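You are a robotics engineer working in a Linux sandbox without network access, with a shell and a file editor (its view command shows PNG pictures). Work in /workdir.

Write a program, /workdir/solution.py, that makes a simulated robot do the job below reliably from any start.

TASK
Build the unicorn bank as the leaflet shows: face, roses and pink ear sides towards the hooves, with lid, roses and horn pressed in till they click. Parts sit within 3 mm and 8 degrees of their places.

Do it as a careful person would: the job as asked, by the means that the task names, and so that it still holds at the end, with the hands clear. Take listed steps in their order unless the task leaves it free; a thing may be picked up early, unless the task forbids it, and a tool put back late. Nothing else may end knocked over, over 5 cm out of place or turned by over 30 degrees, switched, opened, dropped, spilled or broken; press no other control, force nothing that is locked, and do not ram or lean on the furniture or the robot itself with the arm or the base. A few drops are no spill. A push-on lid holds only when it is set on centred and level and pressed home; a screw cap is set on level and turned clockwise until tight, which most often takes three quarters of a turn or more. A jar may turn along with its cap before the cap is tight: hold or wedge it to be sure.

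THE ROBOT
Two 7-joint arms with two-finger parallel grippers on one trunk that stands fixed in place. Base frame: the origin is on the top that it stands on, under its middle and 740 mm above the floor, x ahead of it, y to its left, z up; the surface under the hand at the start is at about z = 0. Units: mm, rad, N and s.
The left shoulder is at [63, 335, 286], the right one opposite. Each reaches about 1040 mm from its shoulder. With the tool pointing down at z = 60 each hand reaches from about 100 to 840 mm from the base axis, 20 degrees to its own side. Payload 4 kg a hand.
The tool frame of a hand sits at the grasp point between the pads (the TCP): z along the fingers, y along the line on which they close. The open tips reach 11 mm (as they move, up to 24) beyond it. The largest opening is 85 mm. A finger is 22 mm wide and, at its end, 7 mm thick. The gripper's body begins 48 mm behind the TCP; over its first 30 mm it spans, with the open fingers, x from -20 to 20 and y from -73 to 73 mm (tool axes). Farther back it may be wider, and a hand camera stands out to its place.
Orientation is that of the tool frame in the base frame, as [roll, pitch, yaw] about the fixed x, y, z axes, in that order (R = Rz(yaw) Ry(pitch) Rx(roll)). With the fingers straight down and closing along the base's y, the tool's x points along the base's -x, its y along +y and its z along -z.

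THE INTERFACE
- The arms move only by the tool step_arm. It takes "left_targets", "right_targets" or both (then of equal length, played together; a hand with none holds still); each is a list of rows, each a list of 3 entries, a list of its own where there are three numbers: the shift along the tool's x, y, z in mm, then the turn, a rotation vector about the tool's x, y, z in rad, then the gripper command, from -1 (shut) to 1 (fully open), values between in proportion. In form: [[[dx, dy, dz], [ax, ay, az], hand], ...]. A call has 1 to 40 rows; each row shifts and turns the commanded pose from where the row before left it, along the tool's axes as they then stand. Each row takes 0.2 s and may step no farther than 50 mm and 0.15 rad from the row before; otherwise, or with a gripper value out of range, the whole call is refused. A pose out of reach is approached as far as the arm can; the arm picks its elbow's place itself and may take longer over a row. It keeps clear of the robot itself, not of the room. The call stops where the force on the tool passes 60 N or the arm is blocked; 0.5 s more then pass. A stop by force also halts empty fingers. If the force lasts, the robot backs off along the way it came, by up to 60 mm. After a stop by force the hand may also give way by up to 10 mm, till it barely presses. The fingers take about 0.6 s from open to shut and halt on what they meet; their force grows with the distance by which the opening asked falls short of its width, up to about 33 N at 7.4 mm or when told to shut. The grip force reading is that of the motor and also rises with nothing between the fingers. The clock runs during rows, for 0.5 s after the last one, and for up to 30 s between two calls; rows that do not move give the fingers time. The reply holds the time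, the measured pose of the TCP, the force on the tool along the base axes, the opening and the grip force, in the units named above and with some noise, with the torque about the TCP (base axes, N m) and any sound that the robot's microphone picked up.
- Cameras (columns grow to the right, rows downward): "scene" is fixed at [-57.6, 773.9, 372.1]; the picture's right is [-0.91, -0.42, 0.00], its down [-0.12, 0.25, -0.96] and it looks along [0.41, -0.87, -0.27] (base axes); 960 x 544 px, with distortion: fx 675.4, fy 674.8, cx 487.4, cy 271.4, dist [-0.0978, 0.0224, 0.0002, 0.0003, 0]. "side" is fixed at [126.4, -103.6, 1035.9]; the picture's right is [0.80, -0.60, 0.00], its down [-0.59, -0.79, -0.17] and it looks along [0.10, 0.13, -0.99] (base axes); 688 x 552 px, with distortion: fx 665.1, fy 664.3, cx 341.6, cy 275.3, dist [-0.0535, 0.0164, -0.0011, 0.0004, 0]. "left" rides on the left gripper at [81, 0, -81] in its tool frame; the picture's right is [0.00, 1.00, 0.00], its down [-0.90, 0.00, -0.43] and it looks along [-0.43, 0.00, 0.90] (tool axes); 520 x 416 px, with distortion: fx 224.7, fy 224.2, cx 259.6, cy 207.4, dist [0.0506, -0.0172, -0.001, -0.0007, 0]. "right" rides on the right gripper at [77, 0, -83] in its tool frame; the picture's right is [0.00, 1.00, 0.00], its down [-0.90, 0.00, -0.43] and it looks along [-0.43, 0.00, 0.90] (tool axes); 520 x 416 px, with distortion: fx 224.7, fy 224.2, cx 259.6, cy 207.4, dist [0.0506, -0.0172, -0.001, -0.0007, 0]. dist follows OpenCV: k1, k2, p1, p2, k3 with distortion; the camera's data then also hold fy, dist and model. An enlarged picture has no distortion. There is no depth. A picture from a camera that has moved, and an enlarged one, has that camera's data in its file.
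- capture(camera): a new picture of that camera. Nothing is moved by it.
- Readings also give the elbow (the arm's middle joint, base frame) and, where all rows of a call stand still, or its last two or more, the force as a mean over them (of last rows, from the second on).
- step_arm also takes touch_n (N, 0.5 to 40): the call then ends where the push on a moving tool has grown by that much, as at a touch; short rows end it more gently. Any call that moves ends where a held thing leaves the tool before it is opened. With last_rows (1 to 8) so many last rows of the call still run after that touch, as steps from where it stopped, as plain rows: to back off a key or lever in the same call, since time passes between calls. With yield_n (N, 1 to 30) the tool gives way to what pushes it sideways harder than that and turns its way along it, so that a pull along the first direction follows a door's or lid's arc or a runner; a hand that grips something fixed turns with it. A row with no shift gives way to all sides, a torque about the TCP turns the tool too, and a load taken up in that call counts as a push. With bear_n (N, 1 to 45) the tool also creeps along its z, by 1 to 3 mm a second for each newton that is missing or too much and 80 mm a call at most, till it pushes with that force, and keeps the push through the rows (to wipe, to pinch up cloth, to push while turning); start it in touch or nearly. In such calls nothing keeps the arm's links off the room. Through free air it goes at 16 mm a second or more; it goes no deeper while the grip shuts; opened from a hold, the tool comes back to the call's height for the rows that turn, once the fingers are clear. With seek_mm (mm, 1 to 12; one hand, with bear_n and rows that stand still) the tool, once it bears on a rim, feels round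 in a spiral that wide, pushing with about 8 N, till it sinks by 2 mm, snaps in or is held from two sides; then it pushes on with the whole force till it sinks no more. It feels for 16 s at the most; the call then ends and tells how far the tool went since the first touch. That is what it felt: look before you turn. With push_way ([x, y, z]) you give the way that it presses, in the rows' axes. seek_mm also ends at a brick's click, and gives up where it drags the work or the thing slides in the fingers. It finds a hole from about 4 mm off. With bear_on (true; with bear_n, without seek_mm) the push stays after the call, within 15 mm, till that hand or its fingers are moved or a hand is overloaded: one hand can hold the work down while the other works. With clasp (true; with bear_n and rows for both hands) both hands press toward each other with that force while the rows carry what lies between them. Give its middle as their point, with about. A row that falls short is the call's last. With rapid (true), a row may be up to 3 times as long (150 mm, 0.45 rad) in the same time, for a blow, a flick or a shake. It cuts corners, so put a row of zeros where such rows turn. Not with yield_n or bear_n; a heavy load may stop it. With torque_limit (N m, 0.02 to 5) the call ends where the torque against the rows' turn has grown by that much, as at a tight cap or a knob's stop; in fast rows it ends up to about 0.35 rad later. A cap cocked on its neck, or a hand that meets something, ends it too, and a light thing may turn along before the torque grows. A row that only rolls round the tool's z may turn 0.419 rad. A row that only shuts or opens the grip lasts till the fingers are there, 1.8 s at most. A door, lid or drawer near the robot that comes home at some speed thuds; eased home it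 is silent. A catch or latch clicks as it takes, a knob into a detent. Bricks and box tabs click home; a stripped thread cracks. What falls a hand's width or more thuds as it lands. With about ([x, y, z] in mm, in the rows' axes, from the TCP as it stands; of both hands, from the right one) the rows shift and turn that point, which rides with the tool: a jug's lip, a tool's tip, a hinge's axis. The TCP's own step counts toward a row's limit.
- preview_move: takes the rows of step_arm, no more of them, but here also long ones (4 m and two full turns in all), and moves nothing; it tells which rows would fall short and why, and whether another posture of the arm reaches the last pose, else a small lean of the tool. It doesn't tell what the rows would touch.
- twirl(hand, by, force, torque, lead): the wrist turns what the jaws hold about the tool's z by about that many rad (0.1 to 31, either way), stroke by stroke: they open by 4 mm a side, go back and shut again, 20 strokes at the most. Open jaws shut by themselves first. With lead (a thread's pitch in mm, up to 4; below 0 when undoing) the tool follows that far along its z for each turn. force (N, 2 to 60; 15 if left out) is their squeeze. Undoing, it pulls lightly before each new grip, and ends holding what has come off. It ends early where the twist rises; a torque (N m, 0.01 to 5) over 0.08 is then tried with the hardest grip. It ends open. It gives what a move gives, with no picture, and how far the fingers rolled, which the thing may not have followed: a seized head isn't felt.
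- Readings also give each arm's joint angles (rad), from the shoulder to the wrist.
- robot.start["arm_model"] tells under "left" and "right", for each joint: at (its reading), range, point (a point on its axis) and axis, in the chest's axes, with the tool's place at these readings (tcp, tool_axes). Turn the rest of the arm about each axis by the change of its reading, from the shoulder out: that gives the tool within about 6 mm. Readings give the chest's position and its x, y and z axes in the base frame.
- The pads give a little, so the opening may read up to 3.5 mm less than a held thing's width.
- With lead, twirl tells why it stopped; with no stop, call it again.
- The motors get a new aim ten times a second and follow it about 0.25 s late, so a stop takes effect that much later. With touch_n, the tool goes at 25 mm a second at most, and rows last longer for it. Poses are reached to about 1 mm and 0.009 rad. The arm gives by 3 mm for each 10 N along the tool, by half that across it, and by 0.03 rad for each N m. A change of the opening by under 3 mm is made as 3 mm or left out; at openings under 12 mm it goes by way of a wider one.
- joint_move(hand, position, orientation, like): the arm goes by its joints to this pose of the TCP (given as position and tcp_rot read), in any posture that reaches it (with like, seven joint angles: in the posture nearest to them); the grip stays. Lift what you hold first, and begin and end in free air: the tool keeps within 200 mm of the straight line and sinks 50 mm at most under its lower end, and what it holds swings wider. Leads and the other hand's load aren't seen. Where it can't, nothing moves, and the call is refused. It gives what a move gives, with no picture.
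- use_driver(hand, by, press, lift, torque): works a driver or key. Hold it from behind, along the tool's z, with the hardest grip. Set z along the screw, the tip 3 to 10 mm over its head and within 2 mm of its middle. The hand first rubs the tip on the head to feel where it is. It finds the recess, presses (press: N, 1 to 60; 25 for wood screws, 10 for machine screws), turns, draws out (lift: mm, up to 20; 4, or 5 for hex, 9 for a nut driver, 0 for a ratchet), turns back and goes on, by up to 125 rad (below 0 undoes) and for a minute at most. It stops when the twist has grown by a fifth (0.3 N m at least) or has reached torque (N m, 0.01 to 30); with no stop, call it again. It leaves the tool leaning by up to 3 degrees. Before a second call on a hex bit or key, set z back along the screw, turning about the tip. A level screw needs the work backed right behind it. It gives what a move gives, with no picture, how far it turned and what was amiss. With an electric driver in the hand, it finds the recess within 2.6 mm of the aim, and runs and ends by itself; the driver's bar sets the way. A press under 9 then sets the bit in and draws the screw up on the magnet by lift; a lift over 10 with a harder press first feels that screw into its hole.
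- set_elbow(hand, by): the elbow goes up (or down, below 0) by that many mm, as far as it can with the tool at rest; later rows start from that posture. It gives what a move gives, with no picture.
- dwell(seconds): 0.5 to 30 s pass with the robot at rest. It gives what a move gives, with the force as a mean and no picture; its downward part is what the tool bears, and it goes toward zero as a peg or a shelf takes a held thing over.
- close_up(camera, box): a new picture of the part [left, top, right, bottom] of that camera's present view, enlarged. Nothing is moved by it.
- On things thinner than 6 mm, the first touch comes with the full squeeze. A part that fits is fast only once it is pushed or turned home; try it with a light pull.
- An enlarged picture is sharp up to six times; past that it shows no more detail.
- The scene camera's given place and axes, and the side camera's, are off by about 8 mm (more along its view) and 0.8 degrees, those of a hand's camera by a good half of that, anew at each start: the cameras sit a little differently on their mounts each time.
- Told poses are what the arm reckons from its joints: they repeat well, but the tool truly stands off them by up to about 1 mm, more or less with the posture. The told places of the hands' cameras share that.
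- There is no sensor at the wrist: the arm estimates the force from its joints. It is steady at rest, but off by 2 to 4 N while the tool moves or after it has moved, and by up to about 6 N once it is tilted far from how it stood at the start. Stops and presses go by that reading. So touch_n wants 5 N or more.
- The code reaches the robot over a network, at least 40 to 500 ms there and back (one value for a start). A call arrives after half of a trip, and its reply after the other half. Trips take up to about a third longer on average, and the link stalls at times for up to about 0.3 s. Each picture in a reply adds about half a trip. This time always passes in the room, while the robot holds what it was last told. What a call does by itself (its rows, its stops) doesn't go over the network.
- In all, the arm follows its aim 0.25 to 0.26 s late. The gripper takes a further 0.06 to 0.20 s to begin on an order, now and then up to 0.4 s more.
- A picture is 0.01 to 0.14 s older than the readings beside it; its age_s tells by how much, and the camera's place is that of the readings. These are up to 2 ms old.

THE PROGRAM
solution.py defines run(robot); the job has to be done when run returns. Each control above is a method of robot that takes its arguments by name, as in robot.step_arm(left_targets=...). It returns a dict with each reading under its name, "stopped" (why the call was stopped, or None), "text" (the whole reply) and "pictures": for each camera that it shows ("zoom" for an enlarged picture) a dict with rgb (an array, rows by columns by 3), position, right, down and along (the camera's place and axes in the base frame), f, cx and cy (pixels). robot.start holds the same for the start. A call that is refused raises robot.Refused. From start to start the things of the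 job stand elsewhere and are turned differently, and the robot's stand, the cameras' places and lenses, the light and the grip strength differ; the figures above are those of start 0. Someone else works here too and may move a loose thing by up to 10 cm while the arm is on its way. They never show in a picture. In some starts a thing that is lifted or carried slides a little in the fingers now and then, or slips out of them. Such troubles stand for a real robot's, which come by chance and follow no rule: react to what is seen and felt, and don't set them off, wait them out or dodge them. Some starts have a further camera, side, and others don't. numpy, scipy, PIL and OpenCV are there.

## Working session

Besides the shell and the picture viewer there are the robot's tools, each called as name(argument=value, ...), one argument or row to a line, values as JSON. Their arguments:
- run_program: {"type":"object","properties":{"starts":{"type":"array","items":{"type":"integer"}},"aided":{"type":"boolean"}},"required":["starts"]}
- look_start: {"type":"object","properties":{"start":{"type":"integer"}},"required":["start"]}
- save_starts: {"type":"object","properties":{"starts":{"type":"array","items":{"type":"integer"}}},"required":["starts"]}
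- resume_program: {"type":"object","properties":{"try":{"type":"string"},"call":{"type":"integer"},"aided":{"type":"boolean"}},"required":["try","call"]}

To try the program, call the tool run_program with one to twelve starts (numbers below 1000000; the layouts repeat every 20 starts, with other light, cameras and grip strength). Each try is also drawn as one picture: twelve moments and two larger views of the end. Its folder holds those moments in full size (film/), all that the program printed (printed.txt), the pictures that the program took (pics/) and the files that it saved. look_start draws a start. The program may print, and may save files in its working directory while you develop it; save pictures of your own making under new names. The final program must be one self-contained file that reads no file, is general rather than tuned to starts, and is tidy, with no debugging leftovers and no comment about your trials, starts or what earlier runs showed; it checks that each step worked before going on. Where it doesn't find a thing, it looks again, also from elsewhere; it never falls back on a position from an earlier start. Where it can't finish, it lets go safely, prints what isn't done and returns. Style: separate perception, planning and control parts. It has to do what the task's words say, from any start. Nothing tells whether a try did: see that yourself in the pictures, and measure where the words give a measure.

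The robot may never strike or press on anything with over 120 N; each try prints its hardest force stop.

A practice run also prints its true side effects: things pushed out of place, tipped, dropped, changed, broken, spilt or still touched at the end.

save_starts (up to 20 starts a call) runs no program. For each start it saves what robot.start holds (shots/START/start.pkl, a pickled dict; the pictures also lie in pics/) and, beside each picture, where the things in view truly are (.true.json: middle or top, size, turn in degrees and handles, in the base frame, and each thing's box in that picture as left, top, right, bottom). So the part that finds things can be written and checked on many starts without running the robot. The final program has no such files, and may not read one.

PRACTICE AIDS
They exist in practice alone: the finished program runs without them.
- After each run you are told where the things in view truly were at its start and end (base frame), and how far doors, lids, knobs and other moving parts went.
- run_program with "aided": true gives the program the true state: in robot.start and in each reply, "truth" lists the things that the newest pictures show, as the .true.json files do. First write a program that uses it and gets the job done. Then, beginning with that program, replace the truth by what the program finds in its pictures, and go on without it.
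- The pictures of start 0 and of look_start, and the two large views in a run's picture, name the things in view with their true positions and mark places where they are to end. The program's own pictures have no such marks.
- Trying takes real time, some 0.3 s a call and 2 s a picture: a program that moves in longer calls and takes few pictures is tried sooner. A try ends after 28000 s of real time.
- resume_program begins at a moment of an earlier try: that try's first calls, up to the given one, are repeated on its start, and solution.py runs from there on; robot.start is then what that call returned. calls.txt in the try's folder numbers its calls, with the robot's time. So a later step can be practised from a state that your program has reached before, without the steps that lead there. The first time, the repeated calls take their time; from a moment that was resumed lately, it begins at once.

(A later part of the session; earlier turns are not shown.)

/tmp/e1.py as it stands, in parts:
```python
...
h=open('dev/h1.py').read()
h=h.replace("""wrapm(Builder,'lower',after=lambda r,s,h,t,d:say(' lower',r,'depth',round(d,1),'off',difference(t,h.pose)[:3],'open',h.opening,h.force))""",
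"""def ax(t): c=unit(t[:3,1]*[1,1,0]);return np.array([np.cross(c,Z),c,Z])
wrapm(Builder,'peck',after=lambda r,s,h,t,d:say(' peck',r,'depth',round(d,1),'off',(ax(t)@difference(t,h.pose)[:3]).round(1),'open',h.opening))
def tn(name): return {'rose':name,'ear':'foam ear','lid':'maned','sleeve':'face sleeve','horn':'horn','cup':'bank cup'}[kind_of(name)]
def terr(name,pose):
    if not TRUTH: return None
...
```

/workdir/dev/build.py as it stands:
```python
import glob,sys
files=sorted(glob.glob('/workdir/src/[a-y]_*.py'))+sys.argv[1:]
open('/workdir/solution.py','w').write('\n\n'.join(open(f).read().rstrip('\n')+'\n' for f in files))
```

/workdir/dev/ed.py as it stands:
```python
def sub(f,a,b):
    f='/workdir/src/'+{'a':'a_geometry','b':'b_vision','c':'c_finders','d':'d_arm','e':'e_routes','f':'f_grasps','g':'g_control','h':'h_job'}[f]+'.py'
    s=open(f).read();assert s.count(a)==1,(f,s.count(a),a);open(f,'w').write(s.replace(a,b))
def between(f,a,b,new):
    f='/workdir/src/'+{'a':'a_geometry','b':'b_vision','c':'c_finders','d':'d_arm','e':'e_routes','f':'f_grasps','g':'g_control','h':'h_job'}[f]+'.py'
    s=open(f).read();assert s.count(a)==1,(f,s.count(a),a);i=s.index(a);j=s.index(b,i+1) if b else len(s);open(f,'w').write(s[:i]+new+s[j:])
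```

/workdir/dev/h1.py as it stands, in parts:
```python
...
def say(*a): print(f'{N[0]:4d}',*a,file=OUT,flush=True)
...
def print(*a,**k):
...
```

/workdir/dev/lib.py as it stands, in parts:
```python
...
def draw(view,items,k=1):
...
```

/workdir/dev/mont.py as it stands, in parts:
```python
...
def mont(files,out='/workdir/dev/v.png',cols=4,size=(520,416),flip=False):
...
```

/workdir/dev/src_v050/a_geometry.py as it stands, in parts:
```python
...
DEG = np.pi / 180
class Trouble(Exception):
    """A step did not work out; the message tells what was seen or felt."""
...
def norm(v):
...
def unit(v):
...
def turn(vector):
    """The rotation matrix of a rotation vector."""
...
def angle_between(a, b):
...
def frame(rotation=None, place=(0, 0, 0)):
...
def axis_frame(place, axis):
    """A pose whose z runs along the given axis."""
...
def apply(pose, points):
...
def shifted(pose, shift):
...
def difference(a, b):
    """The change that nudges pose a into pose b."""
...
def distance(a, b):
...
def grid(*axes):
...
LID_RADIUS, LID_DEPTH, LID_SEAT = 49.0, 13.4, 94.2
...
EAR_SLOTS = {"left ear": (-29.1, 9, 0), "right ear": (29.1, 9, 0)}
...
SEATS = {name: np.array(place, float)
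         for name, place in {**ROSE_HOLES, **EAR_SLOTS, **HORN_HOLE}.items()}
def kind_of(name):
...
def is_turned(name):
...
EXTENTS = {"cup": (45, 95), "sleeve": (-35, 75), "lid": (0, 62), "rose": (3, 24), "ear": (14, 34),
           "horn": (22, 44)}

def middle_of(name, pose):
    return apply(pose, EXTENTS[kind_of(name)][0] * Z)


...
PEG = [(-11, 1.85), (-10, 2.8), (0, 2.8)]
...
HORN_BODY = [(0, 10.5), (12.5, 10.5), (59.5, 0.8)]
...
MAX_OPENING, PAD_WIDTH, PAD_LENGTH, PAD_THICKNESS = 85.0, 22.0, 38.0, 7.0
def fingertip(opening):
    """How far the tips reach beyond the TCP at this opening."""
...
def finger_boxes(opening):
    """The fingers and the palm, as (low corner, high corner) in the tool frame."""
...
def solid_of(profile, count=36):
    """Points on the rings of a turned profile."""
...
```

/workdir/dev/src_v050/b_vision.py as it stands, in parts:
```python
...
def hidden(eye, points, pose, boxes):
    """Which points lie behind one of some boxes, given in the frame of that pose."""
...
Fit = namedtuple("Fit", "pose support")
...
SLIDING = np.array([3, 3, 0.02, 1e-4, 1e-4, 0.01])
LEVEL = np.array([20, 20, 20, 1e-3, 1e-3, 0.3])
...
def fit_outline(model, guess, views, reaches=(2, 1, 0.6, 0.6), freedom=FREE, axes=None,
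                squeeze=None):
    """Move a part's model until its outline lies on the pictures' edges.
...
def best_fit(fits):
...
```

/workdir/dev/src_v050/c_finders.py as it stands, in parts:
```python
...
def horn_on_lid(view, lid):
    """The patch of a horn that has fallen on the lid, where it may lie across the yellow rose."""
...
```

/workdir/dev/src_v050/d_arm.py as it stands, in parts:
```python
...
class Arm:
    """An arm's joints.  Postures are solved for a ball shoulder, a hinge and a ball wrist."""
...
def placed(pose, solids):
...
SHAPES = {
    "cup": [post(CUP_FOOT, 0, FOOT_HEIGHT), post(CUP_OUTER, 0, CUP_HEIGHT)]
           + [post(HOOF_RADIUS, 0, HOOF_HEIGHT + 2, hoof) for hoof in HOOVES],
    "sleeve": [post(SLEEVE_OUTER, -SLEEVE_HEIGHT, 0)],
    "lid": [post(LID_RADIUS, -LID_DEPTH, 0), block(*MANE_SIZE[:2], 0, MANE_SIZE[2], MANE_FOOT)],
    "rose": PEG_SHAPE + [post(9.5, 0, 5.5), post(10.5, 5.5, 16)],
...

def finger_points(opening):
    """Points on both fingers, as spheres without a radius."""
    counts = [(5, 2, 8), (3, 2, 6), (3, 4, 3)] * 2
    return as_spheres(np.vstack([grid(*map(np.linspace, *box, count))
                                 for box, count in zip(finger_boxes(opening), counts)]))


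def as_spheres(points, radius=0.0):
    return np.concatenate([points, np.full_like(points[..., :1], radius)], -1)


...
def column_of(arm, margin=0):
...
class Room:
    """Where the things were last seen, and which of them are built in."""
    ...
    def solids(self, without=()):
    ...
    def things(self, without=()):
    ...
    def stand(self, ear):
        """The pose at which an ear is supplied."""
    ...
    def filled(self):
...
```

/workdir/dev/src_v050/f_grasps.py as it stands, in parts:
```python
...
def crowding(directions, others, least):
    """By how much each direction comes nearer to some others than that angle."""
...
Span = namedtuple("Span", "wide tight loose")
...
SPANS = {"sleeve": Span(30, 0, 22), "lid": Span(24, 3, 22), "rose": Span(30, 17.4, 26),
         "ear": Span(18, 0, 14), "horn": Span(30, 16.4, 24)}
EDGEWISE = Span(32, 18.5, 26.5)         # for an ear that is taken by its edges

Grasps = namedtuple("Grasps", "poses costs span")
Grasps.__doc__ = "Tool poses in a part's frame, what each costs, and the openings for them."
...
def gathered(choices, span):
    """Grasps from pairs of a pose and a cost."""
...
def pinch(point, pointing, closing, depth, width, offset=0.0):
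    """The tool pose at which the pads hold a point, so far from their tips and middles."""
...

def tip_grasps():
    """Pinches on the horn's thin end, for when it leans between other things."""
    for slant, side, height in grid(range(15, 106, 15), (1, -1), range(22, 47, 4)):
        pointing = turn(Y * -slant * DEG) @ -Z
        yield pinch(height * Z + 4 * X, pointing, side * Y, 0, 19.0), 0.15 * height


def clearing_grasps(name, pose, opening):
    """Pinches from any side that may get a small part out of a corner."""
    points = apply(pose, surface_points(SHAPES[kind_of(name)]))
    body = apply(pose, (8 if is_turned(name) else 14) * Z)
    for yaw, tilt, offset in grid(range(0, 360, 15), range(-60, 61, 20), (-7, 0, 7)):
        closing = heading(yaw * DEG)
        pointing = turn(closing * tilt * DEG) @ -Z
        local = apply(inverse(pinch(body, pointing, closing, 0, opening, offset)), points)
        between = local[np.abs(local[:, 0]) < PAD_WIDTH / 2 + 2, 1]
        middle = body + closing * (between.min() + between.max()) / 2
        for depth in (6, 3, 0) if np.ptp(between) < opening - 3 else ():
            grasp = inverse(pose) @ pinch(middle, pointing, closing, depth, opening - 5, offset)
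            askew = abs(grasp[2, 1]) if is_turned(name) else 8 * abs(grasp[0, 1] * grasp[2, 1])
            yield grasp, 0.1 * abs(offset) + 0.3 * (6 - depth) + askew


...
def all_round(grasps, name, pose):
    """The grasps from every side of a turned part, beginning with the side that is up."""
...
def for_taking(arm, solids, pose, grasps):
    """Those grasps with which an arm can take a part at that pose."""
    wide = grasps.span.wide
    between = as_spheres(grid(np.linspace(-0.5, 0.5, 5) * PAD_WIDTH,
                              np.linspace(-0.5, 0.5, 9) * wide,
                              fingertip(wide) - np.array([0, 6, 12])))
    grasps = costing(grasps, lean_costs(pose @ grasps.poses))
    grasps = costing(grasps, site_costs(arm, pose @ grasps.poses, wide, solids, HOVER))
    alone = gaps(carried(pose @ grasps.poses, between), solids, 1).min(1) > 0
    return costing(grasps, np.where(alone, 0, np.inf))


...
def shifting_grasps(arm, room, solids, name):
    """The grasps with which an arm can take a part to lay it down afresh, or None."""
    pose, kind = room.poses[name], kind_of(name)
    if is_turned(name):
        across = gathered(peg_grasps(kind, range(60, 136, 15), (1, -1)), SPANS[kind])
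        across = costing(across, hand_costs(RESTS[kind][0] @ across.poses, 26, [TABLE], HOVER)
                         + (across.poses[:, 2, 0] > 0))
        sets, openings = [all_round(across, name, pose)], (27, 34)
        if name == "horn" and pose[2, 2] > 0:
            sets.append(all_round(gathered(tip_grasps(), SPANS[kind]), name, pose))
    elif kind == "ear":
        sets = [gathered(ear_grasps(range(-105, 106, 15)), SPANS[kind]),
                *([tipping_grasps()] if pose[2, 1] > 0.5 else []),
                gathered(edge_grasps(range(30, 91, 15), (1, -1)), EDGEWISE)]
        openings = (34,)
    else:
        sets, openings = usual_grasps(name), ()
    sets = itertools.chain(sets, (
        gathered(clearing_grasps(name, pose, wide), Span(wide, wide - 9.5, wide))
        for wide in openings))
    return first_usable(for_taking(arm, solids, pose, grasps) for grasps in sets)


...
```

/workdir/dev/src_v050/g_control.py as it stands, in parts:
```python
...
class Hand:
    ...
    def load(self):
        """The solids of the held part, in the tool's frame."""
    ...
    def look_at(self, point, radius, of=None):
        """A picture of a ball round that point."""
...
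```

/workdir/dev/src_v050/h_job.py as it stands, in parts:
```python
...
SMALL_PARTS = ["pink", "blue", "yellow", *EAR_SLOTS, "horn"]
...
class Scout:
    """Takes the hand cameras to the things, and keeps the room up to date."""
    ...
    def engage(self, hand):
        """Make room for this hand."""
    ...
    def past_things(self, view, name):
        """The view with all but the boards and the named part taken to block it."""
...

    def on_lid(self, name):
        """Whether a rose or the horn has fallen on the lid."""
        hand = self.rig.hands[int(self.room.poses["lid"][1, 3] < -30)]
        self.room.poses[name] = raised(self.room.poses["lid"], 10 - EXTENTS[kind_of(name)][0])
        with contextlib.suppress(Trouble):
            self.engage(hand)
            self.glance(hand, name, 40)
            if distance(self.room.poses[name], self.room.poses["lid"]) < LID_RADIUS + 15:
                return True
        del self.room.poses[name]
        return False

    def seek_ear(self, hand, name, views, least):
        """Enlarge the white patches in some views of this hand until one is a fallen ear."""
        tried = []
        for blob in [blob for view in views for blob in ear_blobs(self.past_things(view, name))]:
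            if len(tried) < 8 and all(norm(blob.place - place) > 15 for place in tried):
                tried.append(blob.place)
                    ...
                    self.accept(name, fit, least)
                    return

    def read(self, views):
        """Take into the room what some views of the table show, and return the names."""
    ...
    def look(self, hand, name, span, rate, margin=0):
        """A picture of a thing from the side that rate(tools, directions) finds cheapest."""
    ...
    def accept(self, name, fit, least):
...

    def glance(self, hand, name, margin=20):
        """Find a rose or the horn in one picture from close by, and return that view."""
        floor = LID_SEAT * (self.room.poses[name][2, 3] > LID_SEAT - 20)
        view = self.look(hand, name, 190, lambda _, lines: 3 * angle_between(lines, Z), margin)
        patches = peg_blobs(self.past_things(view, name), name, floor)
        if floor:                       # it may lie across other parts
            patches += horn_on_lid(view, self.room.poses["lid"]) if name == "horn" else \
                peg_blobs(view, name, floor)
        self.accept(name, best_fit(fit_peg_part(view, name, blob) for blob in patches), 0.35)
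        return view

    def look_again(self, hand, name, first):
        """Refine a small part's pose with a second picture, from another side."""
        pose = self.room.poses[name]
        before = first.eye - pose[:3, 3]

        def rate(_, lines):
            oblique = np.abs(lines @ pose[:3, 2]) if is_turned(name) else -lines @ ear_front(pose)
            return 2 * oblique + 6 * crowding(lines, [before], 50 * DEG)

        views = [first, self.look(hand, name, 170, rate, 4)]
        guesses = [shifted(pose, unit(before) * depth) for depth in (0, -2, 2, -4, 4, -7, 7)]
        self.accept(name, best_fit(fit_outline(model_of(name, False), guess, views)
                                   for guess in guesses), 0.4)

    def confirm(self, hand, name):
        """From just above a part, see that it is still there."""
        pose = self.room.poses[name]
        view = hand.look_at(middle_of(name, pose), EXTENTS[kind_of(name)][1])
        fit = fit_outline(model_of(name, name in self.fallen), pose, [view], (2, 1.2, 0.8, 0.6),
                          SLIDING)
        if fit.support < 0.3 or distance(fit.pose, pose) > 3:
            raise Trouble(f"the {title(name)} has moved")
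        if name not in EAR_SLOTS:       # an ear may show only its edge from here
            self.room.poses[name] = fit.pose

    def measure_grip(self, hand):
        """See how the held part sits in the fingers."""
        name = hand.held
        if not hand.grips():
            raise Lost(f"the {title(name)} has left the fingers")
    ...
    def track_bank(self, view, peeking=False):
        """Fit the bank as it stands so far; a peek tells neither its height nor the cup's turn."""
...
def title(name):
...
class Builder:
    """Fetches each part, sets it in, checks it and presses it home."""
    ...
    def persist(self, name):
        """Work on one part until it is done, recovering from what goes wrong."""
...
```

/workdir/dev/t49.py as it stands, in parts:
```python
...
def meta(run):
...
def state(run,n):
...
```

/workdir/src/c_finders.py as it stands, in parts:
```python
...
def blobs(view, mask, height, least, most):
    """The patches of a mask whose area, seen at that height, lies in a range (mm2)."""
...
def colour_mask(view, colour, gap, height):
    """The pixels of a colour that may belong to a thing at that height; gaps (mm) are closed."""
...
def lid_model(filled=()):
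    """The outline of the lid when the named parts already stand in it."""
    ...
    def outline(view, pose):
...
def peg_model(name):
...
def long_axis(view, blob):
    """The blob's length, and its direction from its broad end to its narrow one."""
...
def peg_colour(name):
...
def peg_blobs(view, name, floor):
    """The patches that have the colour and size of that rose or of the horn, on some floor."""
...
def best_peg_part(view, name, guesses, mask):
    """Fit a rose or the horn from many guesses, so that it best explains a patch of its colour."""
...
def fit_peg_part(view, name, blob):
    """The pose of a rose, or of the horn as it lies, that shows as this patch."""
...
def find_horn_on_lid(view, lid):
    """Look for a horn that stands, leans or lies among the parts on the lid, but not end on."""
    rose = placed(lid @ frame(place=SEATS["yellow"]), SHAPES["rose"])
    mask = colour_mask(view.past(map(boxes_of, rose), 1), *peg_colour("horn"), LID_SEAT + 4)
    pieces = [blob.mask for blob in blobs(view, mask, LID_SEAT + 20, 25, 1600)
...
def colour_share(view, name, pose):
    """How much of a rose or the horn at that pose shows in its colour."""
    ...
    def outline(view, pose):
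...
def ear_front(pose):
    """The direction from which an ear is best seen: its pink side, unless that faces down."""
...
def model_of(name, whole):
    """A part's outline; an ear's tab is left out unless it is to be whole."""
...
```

View /workdir/dev/v.png

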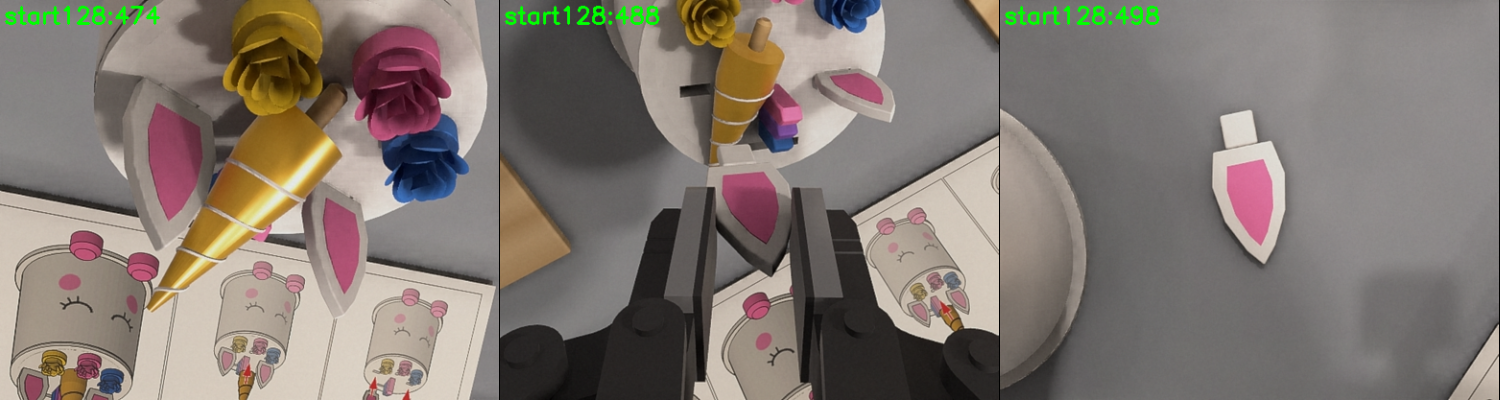

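```bash
cd /workdir/dev && cat > e53.py <<'EOF'
from ed import *
sub('c','view.past(map(boxes_of, rose), 1)','view.past(map(boxes_of, rose), 4)')
between('a','def finger_points(opening):','def as_spheres(','''def finger_points(opening):
    """Points on both fingers, as spheres without a radius; at the tips an ear can't pass them."""
    counts = [(5, 2, 8), (3, 2, 6), (3, 4, 3)] * 2
    tips = grid(np.linspace(-0.5, 0.5, 9) * PAD_WIDTH,
                np.array([-0.5, 0.5]) * (opening + PAD_THICKNESS), (fingertip(opening),))
    return as_spheres(np.vstack([tips] + [grid(*map(np.linspace, *box, count))
                                          for box, count in zip(finger_boxes(opening), counts)]))


''')
sub('a','''def middle_of(name, pose):''','''def is_on_lid(pose):
    """Whether a small part at that pose is up on the bank."""
    return pose[2, 3] > LID_SEAT - 20


def middle_of(name, pose):''')
sub('f','''np.linspace(-0.5, 0.5, 5) * PAD_WIDTH,
                              np.linspace(-0.5, 0.5, 9) * wide,''','''np.linspace(-0.5, 0.5, 9) * PAD_WIDTH,
                              np.linspace(-0.5, 0.5, 11) * wide,''')
sub('f','''EDGEWISE = Span(32, 18.5, 26.5)         # for an ear that is taken by its edges
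''','''EDGEWISE = Span(32, 18.5, 26.5)         # for an ear that is taken by its edges
TIPWISE = Span(22, 10, 20)              # for the horn when it is taken by its thin end
''')
between('f','def tip_grasps():','def clearing_grasps(','''def tip_grasps():
    """Pinches on the horn's thin end, for when the rest of it is between other things."""
    for slant, side, height, reach in grid(range(15, 121, 15), (1, -1), range(34, 55, 4), (2, 5)):
        pointing = turn(Y * -slant * DEG) @ -Z
        yield (pinch(height * Z + reach * X, pointing, side * Y, 0, 12.0),
               0.15 * height - 0.3 * reach)


''')
sub('f','''        if name == "horn" and pose[2, 2] > 0:
            sets.append(all_round(gathered(tip_grasps(), SPANS[kind]), name, pose))''','''        if name == "horn" and (pose[2, 2] > 0 or is_on_lid(pose)):
            sets.append(all_round(gathered(tip_grasps(), TIPWISE), name, pose))''')
between('h','    def on_lid(self, name):','    def seek_ear(','''    def on_lid(self, name):
        """Whether a rose or the horn has fallen on the lid, where the horn may even stand."""
        lid = self.room.poses["lid"]
        hand = self.rig.hands[int(lid[1, 3] < -30)]
        for axis, rise in ((X, 10), (Z, 30))[:1 + (name == "horn")]:
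            origin = apply(lid, rise * Z) - EXTENTS[kind_of(name)][0] * axis
            self.room.poses[name] = axis_frame(origin, axis)
            with contextlib.suppress(Trouble):
                self.engage(hand)
                self.glance(hand, name, 40)
                if distance(self.room.poses[name], lid) < LID_RADIUS + 15:
                    return True
        del self.room.poses[name]
        return False

''')
between('h','    def glance(self, hand, name, margin=20):','    def measure_grip(','''    def glance(self, hand, name, margin=20):
        """Find a rose or the horn in one picture from close by, and return that view."""
        pose, lid = self.room.poses[name], self.room.poses.get("lid")
        floor, side, weight = LID_SEAT * is_on_lid(pose), Z, 3
        if floor and name == "horn" and pose[2, 2] > 0.75:          # end on, it is a mere glint
            side, weight = Z - 0.8 * unit(pose[:3, 2] * [1, 1, 0] + 0.15 * lid[:3, 1]), 8
        view = self.look(hand, name, 190, lambda _, lines: weight * angle_between(lines, side),
                         margin)
        if floor and name == "horn":
            fits = [find_horn_on_lid(view, lid)]
        else:                           # on the lid, a rose may lie across other parts
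            fits = [fit_peg_part(view, name, blob)
                    for seen in [self.past_things(view, name), view][:1 + bool(floor)]
                    for blob in peg_blobs(seen, name, floor)]
        self.accept(name, best_fit(fits), 0.35)
        return view

    def look_again(self, hand, name, first):
        """Refine a small part's pose with a second picture, from another side."""
        pose = self.room.poses[name]
        before, crowded = first.eye - pose[:3, 3], is_on_lid(pose)

        def rate(_, lines):
            oblique = np.abs(lines @ pose[:3, 2]) if is_turned(name) else -lines @ ear_front(pose)
            return 2 * oblique + 6 * crowding(lines, [before], (35 if crowded else 50) * DEG)

        views = [first, self.look(hand, name, 170, rate, 4)]
        depths = (0, -2, 2, -4, 4, -7, 7)
        if crowded:
            views, depths = [self.past_things(view, name) for view in views], (*depths, -11, 11)
        guesses = [shifted(pose, unit(before) * depth) for depth in depths]
        self.accept(name, best_fit(fit_outline(model_of(name, False), guess, views)
                                   for guess in guesses), 0.3 if crowded else 0.4)

    def confirm(self, hand, name):
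        """From just above a part, see that it is still there; on the lid it may be hidden."""
        pose = self.room.poses[name]
        if name in SMALL_PARTS and is_on_lid(pose):
            return self.track_bank(hand.look_at(self.room.poses["lid"][:3, 3], 62), peeking=True)
        view = hand.look_at(middle_of(name, pose), EXTENTS[kind_of(name)][1])
        fit = fit_outline(model_of(name, name in self.fallen), pose, [view], (2, 1.2, 0.8, 0.6),
                          SLIDING)
        if fit.support < 0.3 or distance(fit.pose, pose) > 3:
            raise Trouble(f"the {title(name)} has moved")
        if name not in EAR_SLOTS:       # an ear may show only its edge from here
            self.room.poses[name] = fit.pose

''')
EOF
python3 e53.py && python3 t93.py | head -15; cat > t94.py <<'EOF'
from t49 import *
def room_at(r,n):
    st=state(r,n);room=Room();room.poses,room.built=dict(st['poses']),list(st['built']);return room
def past(v,room,m=3): return v.past(map(boxes_of,room.things(['horn','board','rack'])),m)
for r,pairs in {'051_start125':[(454,457)],'051_start126':[(372,374),(488,490),(525,527),(596,598)],'051_start128':[(440,443),(524,527),(546,549),(567,570)]}.items():
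  for a,b in pairs:
    va,vb=view(r,a),view(r,b);room=room_at(r,a);T=[t for k in sorted(meta(r)[2]) if k<=a for t in meta(r)[2][k] if 'horn' in t['name']][-1]
    f=find_horn_on_lid(va,room.poses['lid']);out=[round(f.support,2)]
    for views in([va,vb],[past(va,room),past(vb,room)],[past(va,room,0),past(vb,room,0)]):
        g=best_fit(fit_outline(peg_model('horn'),shifted(f.pose,unit(va.eye-f.pose[:3,3])*d),views) for d in(0,-2,2,-4,4,-7,7,-11,11))
        out+=[round(g.support,2),(np.array(T['centre'])-apply(g.pose,24.25*Z)).round(1)]
    print(r[-3:],a,b,*out)
for r,n in(('051_start125',461),('051_start128',446),('051_start128',452),('051_start128',476)):
    room=room_at(r,n);v=view(r,n);f=fit_outline(lid_model(room.filled()),room.poses['lid'],[v],(3,2,1,.6,.6),LEVEL);print('lid',n,round(f.support,2),difference(room.poses['lid'],f.pose)[:3])
EOF
python3 t94.py; sed -n '/def move_bank/,/^$/p' ../src/*.py
```

```text
125 454 457 0.24 0.49 [-0.8 -0.1 -0. ] 0.41 [ 0.6  0.5 -0.4] 0.43 [-0.5 -0.1 -0.3]
126 372 374 0.61 0.46 [0.2 0.1 0.1] 0.51 [ 0.3 -0.2  0. ] 0.54 [ 0.3 -0.2 -0.1]
126 488 490 0.59 0.46 [ 0.3 -0.2  0.5] 0.56 [ 0.4 -0.2  0.6] 0.61 [ 0.4 -0.2  0.5]
126 525 527 0.56 0.27 [  5.3  -6.3 -13.9] 0.4 [  5.3  -6.2 -13.9] 0.37 [  5.3  -6.3 -13.9]
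126 596 598 0.57 0.28 [  7.1  -7.8 -16.8] 0.4 [  6.   -6.9 -13.6] 0.41 [  5.1  -5.9 -10.5]
128 440 443 0.58 0.63 [ 0.   0.2 -1. ] 0.65 [ 0.1  0.2 -1.1] 0.61 [ 0.   0.2 -1.1]
128 524 527 0.64 0.34 [-0.2  1.2 -1. ] 0.51 [-0.8  1.6 -2.3] 0.44 [-0.5  1.5 -1.9]
128 546 549 0.63 0.32 [-0.1  1.2 -1.3] 0.51 [-0.6  1.2 -2. ] 0.44 [-0.1  1.1 -1.2]
128 567 570 0.62 0.33 [-0.5  1.3 -2.1] 0.48 [-0.7  1.1 -2.1] 0.41 [ 0.2  0.7 -0.2]
lid 461 0.72 [-0.061  2.866 -1.641]
lid 446 0.13 [-0.855  0.037 -0.475]
lid 452 0.09 [-1.029  0.264 -0.17 ]
lid 476 0.68 [ 3.069 -2.258 -1.193]
    def move_bank(self, name, pose):
        """Take the whole bank to where one of its parts is seen."""
        motion = levelled(pose) @ inverse(self.poses.setdefault(name, pose))
        self.poses.update({part: motion @ self.poses[part] for part in self.built})
# ======================================================================================
# Planning: where a hand can work, and how it gets there
# ======================================================================================
Traceback (most recent call last):
  File "/workdir/dev/e53.py", line 3, in <module>
    between('a','def finger_points(opening):','def as_spheres(','''def finger_points(opening):
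    ~~~~~~~^^^^^^^^^^^^^^^^^^^^^^^^^^^^^^^^^^^^^^^^^^^^^^^^^^^^^^^^^^^^^^^^^^^^^^^^^^^^^^^^^^^
  File "/workdir/dev/ed.py", line 6, in between
    s=open(f).read();assert s.count(a)==1,(f,s.count(a),a);i=s.index(a);j=s.index(b,i+1) if b else len(s);open(f,'w').write(s[:i]+new+s[j:])
                            ^^^^^^^^^^^^^
AssertionError: ('/workdir/src/a_geometry.py', 0, 'def finger_points(opening):')
```

```bash
cd /workdir/dev && sed -i "/^sub('c','view.past/d; s/between('a','def finger_points/between('d','def finger_points/" e53.py && python3 - <<'EOF'
s=open('e53.py').read()
s=s.replace('''        if name in SMALL_PARTS and is_on_lid(pose):
            return self.track_bank(hand.look_at(self.room.poses["lid"][:3, 3], 62), peeking=True)
''','''        if name in SMALL_PARTS and is_on_lid(pose):
            return
''').replace('see that it is still there; on the lid it may be hidden.','see that it is still there, unless the bank hides it.')
s=s.replace('''            views, depths = [self.past_things(view, name) for view in views], (*depths, -11, 11)''','''            views = [view.past(map(boxes_of, self.room.things([name])), 0) for view in views]
            depths += (-11, 11)''').replace('0.3 if crowded else 0.4','0.35 if crowded else 0.4')
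s+='''
sub('c',"""    sideways = angle_between(fit.pose[:3, 2], view.eye - fit.pose[:3, 3]) > 25 * DEG
    return Fit(fit.pose, fit.support * sideways)""","""    ray = unit(view.eye - middle_of("horn", fit.pose))      # along it, only the lid tells how far
    lowest = apply(fit.pose, solid_of(PEG + HORN_BODY, 12))[:, 2].min()
    return Fit(shifted(fit.pose, ray * (LID_SEAT - lowest) / ray[2]),
               fit.support * (angle_between(fit.pose[:3, 2], ray) > 25 * DEG))""")
'''
open('e53.py','w').write(s)
EOF
python3 e53.py && python3 t93.py | head -15; python3 t94.py | head -9; cat > t95.py <<'EOF'
from t49 import *
import time
for r,n,side in(('051_start126',383,0),('051_start126',560,1),('051_start128',446,0),('051_start128',525,0),('051_start121',700,0),('051_start125',700,0)):
    st=[x for l,x in meta(r)[3] if x['n']<n and (l in('slide','pick') or n==700)][-1];room=Room();room.poses,room.built=dict(st['poses']),list(st['built'])
    if r[-3:]=='121': room.poses['horn']=axis_frame(np.array([318,-16,104.5]),Z+0.01*X)
    if r[-3:]=='125': room.poses['horn']=axis_frame(np.array([268.6,-59,98.]),np.array([.19,-.12,.97]))
    if n==525: room.poses['horn']=axis_frame(np.array([313.7,170.5,105.5]),np.array([.8,-.57,-.2]))
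    S=pickle.load(open(f'/workdir/runs/{r}/start.pkl','rb'));chest=frame(np.transpose(S["chest axes"]), S["chest position"])
    arms=[Arm(S['arm_model'][k],chest) for k in('left','right')];arm=arms[side];solids=room.solids(['horn'])+column_of(arms[1-side],15)
    print(r[-3:],n,room.poses['horn'][:3,3].round(),room.poses['horn'][:3,2].round(2))
    for P in([building_grasps] if n in(446,700) else [])+[shifting_grasps]:
        t=time.time();G=P(arm,room,solids,'horn')
        print('  ',P.__name__,round(time.time()-t,1),None if G is None else (len(G.costs),G.span.wide,[((g[:3,3]+g[:3,2]*23.7).round().tolist(),round(np.degrees(angle_between(g[:3,2],-Z))),round(float(c),1)) for g,c in sorted(zip(G.poses,G.costs),key=lambda x:x[1])[:2]]),flush=True)
EOF
python3 t95.py
```

```text
125 449 0.48 [263. -61. 105.] [0.45 0.23 0.86] err [ 0.9  0.3 -0.5] view 4 0.4s
125 454 0.24 [259. -61. 104.] [0.53 0.2  0.83] err [3.7 0.8 0.6] view 5 0.3s
125 500 0.0 [109. -27. 105.] [0. 0. 1.] err [163.8 -35.   -7.4] view 4 0.0s
125 704 0.61 [263. -60. 105.] [ 0.19 -0.12  0.97] err [ 4.9  1.3 -7. ] view 26 0.5s
121 425 0.0 [129.  -5. 105.] [0. 0. 1.] err [189.2 -11.5  -1.4] view 3 0.0s
121 469 0.15 [323. -21. 105.] [-0.43 -0.19  0.88] err [5.3 9.2 1.8] view 23 0.5s
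121 660 0.42 [317. -15. 105.] [ 0.02 -0.01  1.  ] err [ 0.6 -0.4 -1.5] view 26 0.5s
126 370 0.63 [250.  14. 107.] [ 0.14 -0.97 -0.2 ] err [ 0.3  0.1 -1.1] view 3 0.5s
126 372 0.61 [250.  15. 107.] [ 0.14 -0.97 -0.21] err [ 0.6 -0.3 -1.4] view 13 0.5s
126 399 0.71 [253.  18. 107.] [ 0.15 -0.97 -0.19] err [ 0.3  0.1 -1.2] view 4 0.5s
126 401 0.62 [253.  18. 107.] [ 0.15 -0.97 -0.2 ] err [ 0.9  0.1 -1.1] view 17 0.5s
126 486 0.71 [253.  18. 107.] [ 0.15 -0.97 -0.19] err [ 0.6  0.1 -1.1] view 3 0.5s
128 438 0.68 [305. 152. 103.] [ 0.63 -0.46  0.63] err [ 0.  -0.1 -1.8] view 4 0.5s
128 440 0.58 [304. 153. 103.] [ 0.67 -0.5   0.55] err [0.1 0.4 0.1] view 2 0.5s
128 515 0.17 [301. 166. 114.] [ 0.88 -0.34 -0.33] err [10.4 -0.7 -5.5] view 10 0.5s
125 454 457 0.24 0.47 [-0.8 -0.1 -0. ] 0.42 [ 0.6  0.5 -0.5] 0.48 [-0.8 -0.1 -0.1]
126 372 374 0.61 0.45 [0.2 0.2 0.1] 0.52 [ 0.3 -0.2 -0.2] 0.56 [ 0.3 -0.2 -0. ]
126 488 490 0.59 0.42 [ 0.3 -0.2  0.6] 0.59 [ 0.4 -0.2  0.4] 0.63 [ 0.3 -0.2  0.5]
126 525 527 0.56 0.28 [  7.   -7.9 -19. ] 0.41 [  5.3  -6.1 -14.1] 0.36 [  7.1  -8.  -19. ]
126 596 598 0.57 0.28 [  7.   -7.8 -16.6] 0.42 [  6.1  -6.9 -13.7] 0.36 [  7.6  -8.4 -17.9]
128 440 443 0.58 0.61 [ 0.   0.2 -1. ] 0.65 [ 0.1  0.3 -0.9] 0.64 [ 0.   0.2 -1.1]
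128 524 527 0.64 0.34 [0.6 0.5 0.8] 0.52 [-0.7  1.3 -1.9] 0.42 [0.7 0.5 0.9]
128 546 549 0.63 0.33 [-0.1  1.2 -1.4] 0.51 [-0.6  1.2 -1.9] 0.43 [-0.1  1.2 -1.4]
128 567 570 0.62 0.34 [-0.4  1.2 -1.9] 0.47 [-0.6  1.2 -2.1] 0.44 [-0.6  1.3 -2.2]
126 383 [250.  14. 106.] [ 0.14 -0.97 -0.21]
   shifting_grasps 15.0 (46, 22, [([1.0, -5.0, 50.0], 60, 8.5), ([0.0, -2.0, 46.0], 60, 8.5)])
126 560 [253.  21. 106.] [ 0.15 -0.97 -0.2 ]
   shifting_grasps 14.0 (16, 22, [([0.0, -5.0, 54.0], 45, 9.6), ([0.0, -5.0, 54.0], 45, 9.6)])
128 446 [305. 152. 102.] [ 0.63 -0.48  0.62]
   building_grasps 29.6 None
   shifting_grasps 6.6 (892, 22, [([5.0, -2.0, 38.0], 15, 6.7), ([5.0, -2.0, 38.0], 15, 6.7)])
128 525 [314. 170. 106.] [ 0.8  -0.57 -0.2 ]
   shifting_grasps 13.5 None
121 700 [318. -16. 104.] [0.01 0.   1.  ]
   building_grasps 23.3 (1136, 30, [([6.0, 3.0, 21.0], 60, 4.3), ([5.0, 2.0, 21.0], 60, 4.4)])
   shifting_grasps 1.6 (114, 30, [([2.0, 1.0, 19.0], 60, 5.1), ([2.0, 1.0, 17.0], 60, 5.1)])
125 700 [269. -59.  98.] [ 0.19 -0.12  0.97]
   building_grasps 17.6 (41, 30, [([4.0, -6.0, 29.0], 40, 6.1), ([2.0, -6.0, 29.0], 40, 6.4)])
   shifting_grasps 1.6 (12, 30, [([4.0, 0.0, 21.0], 75, 7.5), ([1.0, 0.0, 23.0], 60, 7.6)])
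```

```bash
cd /workdir/dev && cat > e54.py <<'EOF'
from ed import *
between('h','        depths = (0, -2, 2, -4, 4, -7, 7)','    def confirm(','''        depths = (0, -2, 2, -4, 4, -7, 7)
        if crowded:                     # little of it may show, so a fit that strays counts less
            views = [view.past(map(boxes_of, self.room.things([name])), 0) for view in views]
            depths += (-11,)
        fits = [fit_outline(model_of(name, False), shifted(pose, unit(before) * depth), views)
                for depth in depths]
        fit = max(fits, key=lambda fit: fit.support - 0.015 * crowded * distance(fit.pose, pose))
        self.accept(name, fit, 0.33 if crowded else 0.4)

''')
EOF
python3 e54.py; sed -n '/^def best_fit/,/^$/p;/^def distance/,/^$/p' ../src/*.py; cat > t94.py <<'EOF'
from t49 import *
def room_at(r,n):
    st=state(r,n);room=Room();room.poses,room.built=dict(st['poses']),list(st['built']);return room
class H: pass
for r,pairs in {'051_start125':[(454,457)],'051_start126':[(372,374),(488,490),(525,527),(596,598)],'051_start128':[(440,443),(517,519),(524,527),(546,549),(567,570)]}.items():
  for a,b in pairs:
    va,vb=view(r,a),view(r,b);room=room_at(r,a);T=[t for k in sorted(meta(r)[2]) if k<=a for t in meta(r)[2][k] if 'horn' in t['name']][-1]
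    s=Scout(None,room);V=[va,vb];s.look=lambda *x:V.pop(0);s.accept=lambda n,f,l:(room.poses.__setitem__(n,f.pose),print(r[-3:],a,round(f.support,2),(np.array(T['centre'])-apply(f.pose,24.25*Z)).round(1)))
    s.look_again(None,'horn',s.glance(None,'horn'))
EOF
python3 t94.py
cat > x20.py <<'EOF'
ATTEMPTS=5
CANDS=[('051_start121',412),('051_start126',357),('051_start128',425),('051_start125',482)]
_init2=Builder.__init__
def init2(self,robot):
    global RESUME
    def far(c):
        st=[x for _,x in pickle.load(open(f'/workdir/runs/{c[0]}/states.pkl','rb')) if x['n']==c[1]][0]
        return sum(norm(np.array(robot.start[f'{s}_joint angles'])-h[7]) for s,h in zip(('left','right'),st['hands']))
    RESUME=min(CANDS,key=far);_init2(self,robot)
Builder.__init__=init2
def build(self): say('result',self.persist('horn'))
Builder.build=build
Builder.finish=lambda s:None
EOF
cd ..; python3 dev/build.py dev/h1.py dev/x20.py
```

```text
def distance(a, b):
    return norm(a[:3, 3] - b[:3, 3])

def best_fit(fits):
    return max(fits, key=lambda fit: fit.support, default=Fit(np.eye(4), 0.0))

125 454 0.24 [3.7 0.8 0.6]
125 454 0.48 [-0.8 -0.1 -0.1]
126 372 0.61 [ 0.6 -0.3 -1.4]
126 372 0.56 [ 0.3 -0.2 -0. ]
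126 488 0.59 [ 0.7 -0.2 -1.2]
126 488 0.63 [ 0.3 -0.2  0.5]
126 525 0.56 [  9.4  -9.5 -24.8]
126 525 0.31 [  8.9 -10.3 -23.3]
126 596 0.57 [ 10.2 -10.3 -24.8]
126 596 0.32 [  9.4 -10.8 -22.8]
128 440 0.58 [0.1 0.4 0.1]
128 440 0.64 [ 0.   0.2 -1.1]
128 517 0.57 [-0.2  0.4 -0.9]
128 517 0.62 [-0.2  0.5 -0.2]
128 524 0.64 [-0.4  1.4 -1.2]
128 524 0.4 [-0.5  1.5 -1.8]
128 546 0.63 [-0.3  1.3 -1.2]
128 546 0.43 [-0.1  1.2 -1.4]
128 567 0.62 [-0.2  1.1 -1. ]
128 567 0.44 [-0.6  1.3 -2.2]
```

```bash
cd /workdir/dev && cat > t96.py <<'EOF'
from t49 import *
ims=[]
for r,n in(('051_start126',525),('051_start126',596),('051_start121',469),('051_start125',454)):
    v=view(r,n);lid=state(r,n)['poses']['lid'];f=find_horn_on_lid(v,lid);print(n,f.support,f.pose[:3,3].round(),f.pose[:3,2].round(2),v.camera.calibrated,lid[:3,3].round(1))
    ims.append(draw(v,[(peg_model('horn'),f.pose),(lid_model(),lid)]))
mont(ims,cols=4,size=(440,352))
EOF
python3 t96.py
```

```text
525 0.5642201834862385 [254.  17. 105.] [-0.28 -0.4   0.87] True [255.4  23.8  94.7]
596 0.573394495412844 [257.  24. 105.] [-0.29 -0.39  0.87] True [257.9  30.1  94.7]
469 0.14678899082568808 [323. -21. 105.] [-0.43 -0.19  0.88] True [330.3 -20.6  95. ]
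454 0.23853211009174313 [259. -61. 104.] [0.53 0.2  0.83] True [272.8 -61.4  93.8]
```

View /workdir/dev/v.png

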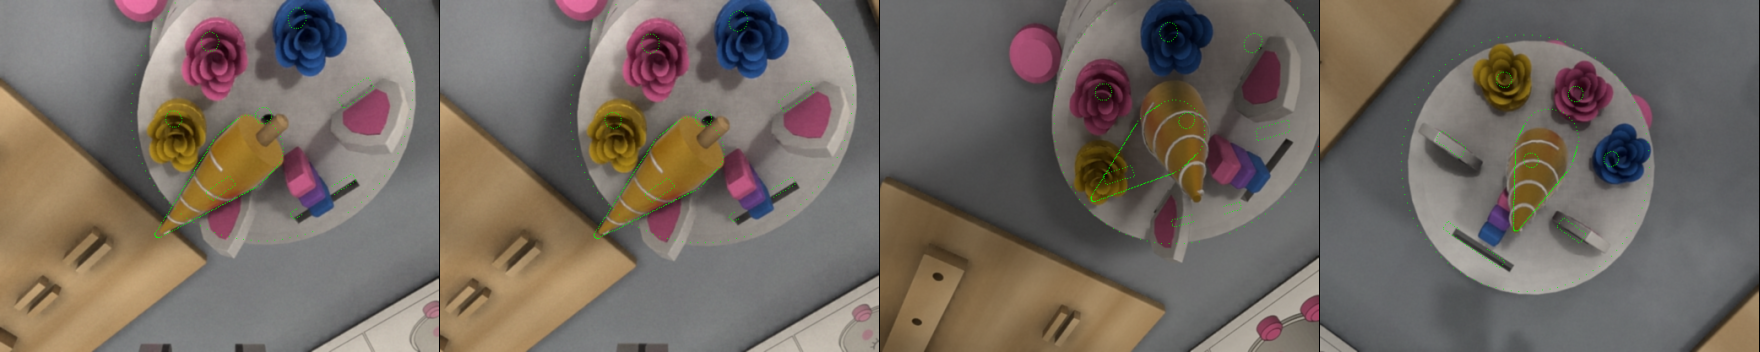

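```bash
cd /workdir/dev && cat > e55.py <<'EOF'
from ed import *
between('c','def find_horn_on_lid(view, lid):','def colour_share(','''def horn_on_lid(view, point, axis):
    """The pose of a horn that rests on the lid, with its middle in the line of sight to a point."""
    pose, ray = axis_frame(point - EXTENTS["horn"][0] * axis, axis), view.eye - point
    lowest = apply(pose, solid_of(PEG + HORN_BODY, 12))[:, 2].min()
    return shifted(pose, ray * (LID_SEAT - lowest) / ray[2])


def leaning_otherwise(view, pose):
    """The other pose at which a horn on the lid would have about the same outline."""
    point, axis = middle_of("horn", pose), pose[:3, 2]
    ray = unit(view.eye - point)
    return horn_on_lid(view, point, axis - 2 * (axis @ ray) * ray)


def find_horn_on_lid(view, lid):
    """Look for a horn that stands, leans or lies among the parts on the lid, but not end on."""
    rose = placed(lid @ frame(place=SEATS["yellow"]), SHAPES["rose"])
    mask = colour_mask(view.past(map(boxes_of, rose), 4), *peg_colour("horn"), LID_SEAT + 4)
    pieces = [blob.mask for blob in blobs(view, mask, LID_SEAT + 20, 25, 1600)
              if norm((blob.place - lid[:3, 3])[:2]) < LID_RADIUS + 25]
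    whole, guesses, ray = np.zeros_like(mask), [], unit(view.eye - lid[:3, 3])
    if pieces:
        cv2.fillConvexPoly(whole, cv2.convexHull(cv2.findNonZero(np.uint8(sum(pieces)))), 1)
    for blob in blobs(view, whole, LID_SEAT + 20, 300, 1600):
        across = unit(np.cross(ray, np.cross(long_axis(view, blob)[1], ray)))
        axes = [side * np.cos(lean) * across + np.sin(lean) * ray
                for side, lean in grid((1, -1), np.arange(-45, 61, 15) * DEG)]
        guesses += [horn_on_lid(view, blob.place, axis) for axis in axes if axis[2] > -0.45]
    fit = best_peg_part(view, "horn", guesses, whole > 0)
    return Fit(horn_on_lid(view, middle_of("horn", fit.pose), fit.pose[:3, 2]),
               fit.support * (angle_between(fit.pose[:3, 2], ray) > 25 * DEG))


''')
between('h','        depths = (0, -2, 2, -4, 4, -7, 7)','    def confirm(','''        guesses = [shifted(pose, unit(before) * depth) for depth in (0, -2, 2, -4, 4, -7, 7)]
        if crowded:
            views = [view.past(map(boxes_of, self.room.things([name])), 0) for view in views]
        if crowded and name == "horn":  # its peg may be in its hole, or it may lean the other way
            guesses += [shifted(pose, -11 * unit(before)), leaning_otherwise(first, pose)]
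        self.accept(name, best_fit(fit_outline(model_of(name, False), guess, views)
                                   for guess in guesses), 0.35 if crowded else 0.4)

''')
EOF
python3 e55.py; python3 t94.py; python3 t93.py | head -15 | cut -c1-100; cd ..; python3 dev/build.py dev/h1.py dev/x20.py
```

```text
125 454 0.24 [ 1.   1.6 -0.4]
125 454 0.47 [-0.1  0.1 -0.6]
126 372 0.6 [ 0.5 -0.3 -1.3]
126 372 0.57 [ 0.3 -0.2  0.1]
126 488 0.59 [ 0.7 -0.2 -1.2]
126 488 0.63 [ 0.3 -0.2  0.5]
126 525 0.7 [ 0.1  0.7 -1.2]
126 525 0.67 [-0.3  1.1 -0.2]
126 596 0.64 [ 0.9  0.  -1.4]
126 596 0.75 [ 0.5  0.5 -0.3]
128 440 0.61 [ 0.   0.2 -1.6]
128 440 0.63 [ 0.   0.2 -1.1]
128 517 0.61 [-0.2  0.5 -1.1]
128 517 0.61 [-0.3  0.5 -0.2]
128 524 0.67 [-0.4  1.4 -1.3]
128 524 0.44 [-0.5  1.5 -1.9]
128 546 0.68 [-0.3  1.3 -1.3]
128 546 0.41 [0.7 0.5 0.6]
128 567 0.63 [-0.3  1.1 -1.2]
128 567 0.42 [-0.6  1.4 -2.2]
125 449 0.47 [263. -61. 105.] [0.45 0.23 0.86] err [ 0.9  0.3 -0.5] view 4 0.2s
125 454 0.24 [263. -62. 105.] [0.46 0.23 0.86] err [ 1.   1.6 -0.4] view 5 0.2s
125 500 0.0 [109. -27. 105.] [0. 0. 1.] err [163.8 -35.   -7.4] view 4 0.0s
125 704 0.62 [263. -60. 105.] [ 0.19 -0.12  0.97] err [ 4.9  1.3 -7. ] view 26 0.2s
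121 425 0.0 [129.  -5. 105.] [0. 0. 1.] err [189.2 -11.5  -1.4] view 3 0.0s
121 469 0.13 [322. -12. 112.] [-0.17 -0.94 -0.29] err [-0.3 19.2 22.7] view 23 0.2s
121 660 0.4 [317. -15. 105.] [ 0.02 -0.01  1.  ] err [ 0.6 -0.4 -1.5] view 26 0.2s
126 370 0.64 [250.  14. 107.] [ 0.14 -0.97 -0.2 ] err [ 0.3  0.1 -1.1] view 3 0.3s
126 372 0.6 [250.  15. 107.] [ 0.14 -0.97 -0.21] err [ 0.5 -0.3 -1.3] view 13 0.2s
126 399 0.72 [253.  18. 107.] [ 0.15 -0.97 -0.19] err [ 0.3  0.2 -1.1] view 4 0.2s
126 401 0.61 [253.  18. 107.] [ 0.15 -0.97 -0.2 ] err [ 0.9  0.1 -1. ] view 17 0.2s
126 486 0.67 [253.  18. 107.] [ 0.15 -0.97 -0.19] err [ 0.6  0.1 -1.2] view 3 0.3s
128 438 0.66 [305. 152. 103.] [ 0.63 -0.47  0.62] err [-0.  -0.1 -1.7] view 4 0.3s
128 440 0.61 [305. 152. 103.] [ 0.63 -0.47  0.62] err [ 0.   0.2 -1.6] view 2 0.3s
128 515 0.13 [299. 162. 103.] [ 0.87 -0.14  0.48] err [ 12.9  -1.3 -13.9] view 10 0.3s
```

```bash
cd /workdir/dev && python3 - <<'EOF'
from ed import *
sub('h','self.accept(name, best_fit(fits), 0.35)','self.accept(name, best_fit(fits), 0.3 if floor else 0.35)')
EOF
cd ..; python3 dev/build.py dev/h1.py dev/x20.py; sed -n '357p;412p' runs/051_start126/calls.txt
```

```text
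357 770.4 s step_arm
412 909.9 s joint_move
```

resume_program(
  try="051_start126",
  call=357,
  aided=true,
)

```text
start 126: the program ran to its end; ended at 1099 s after 99 calls; force stops 0; side effects: none; picture: runs/052_start126/film.png
truly, at the start (base frame, mm): bank cup middle [248.0, 20.0, 45.0], turned -93.0 degrees; face sleeve middle [350.0, 333.0, 48.0], turned 177.0 degrees; foam ear middle [275.0, -122.0, 35.0], turned -87.0 degrees; foam ear middle [278.0, -177.0, 35.0], turned -87.0 degrees; maned bank lid middle [206.0, 251.0, 28.0], turned 6.0 degrees; peg rose middle [220.0, 131.0, 19.0], turned -7.0 degrees; peg rose middle [144.0, -67.0, 10.0], turned 7.0 degrees; peg rose middle [142.0, -116.0, 19.0], turned -177.0 degrees; peg horn middle [404.0, -93.0, 8.0], turned -116.0 degrees; bank first parts board middle [287.0, 206.0, 5.0], turned -95.0 degrees; leaflet middle [542.0, -25.0, 133.0], turned -88.0 degrees; bank second parts board middle [238.0, -179.0, 11.0], turned -87.0 degrees
truly, at the end (base frame, mm): bank cup middle [249.0, 28.0, 45.0], turned -96.0 degrees; face sleeve middle [257.0, 27.0, 47.0], turned -95.0 degrees; foam ear middle [269.0, 55.0, 108.0], turned -95.0 degrees; foam ear middle [263.0, -3.0, 108.0], turned -97.0 degrees; maned bank lid middle [257.0, 27.0, 99.0], turned -95.0 degrees; peg rose middle [237.0, 55.0, 96.0], turned -41.0 degrees; peg rose middle [223.0, 30.0, 96.0], turned -121.0 degrees; peg rose middle [232.0, 4.0, 96.0], turned -108.0 degrees; peg horn middle [251.0, 4.0, 101.0], turned -177.0 degrees; bank second parts board middle [238.0, -179.0, 11.0], turned -87.0 degrees; leaflet middle [542.0, -25.0, 133.0], turned -88.0 degrees; bank first parts board middle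 [287.0, 206.0, 5.0], turned -95.0 degrees
```

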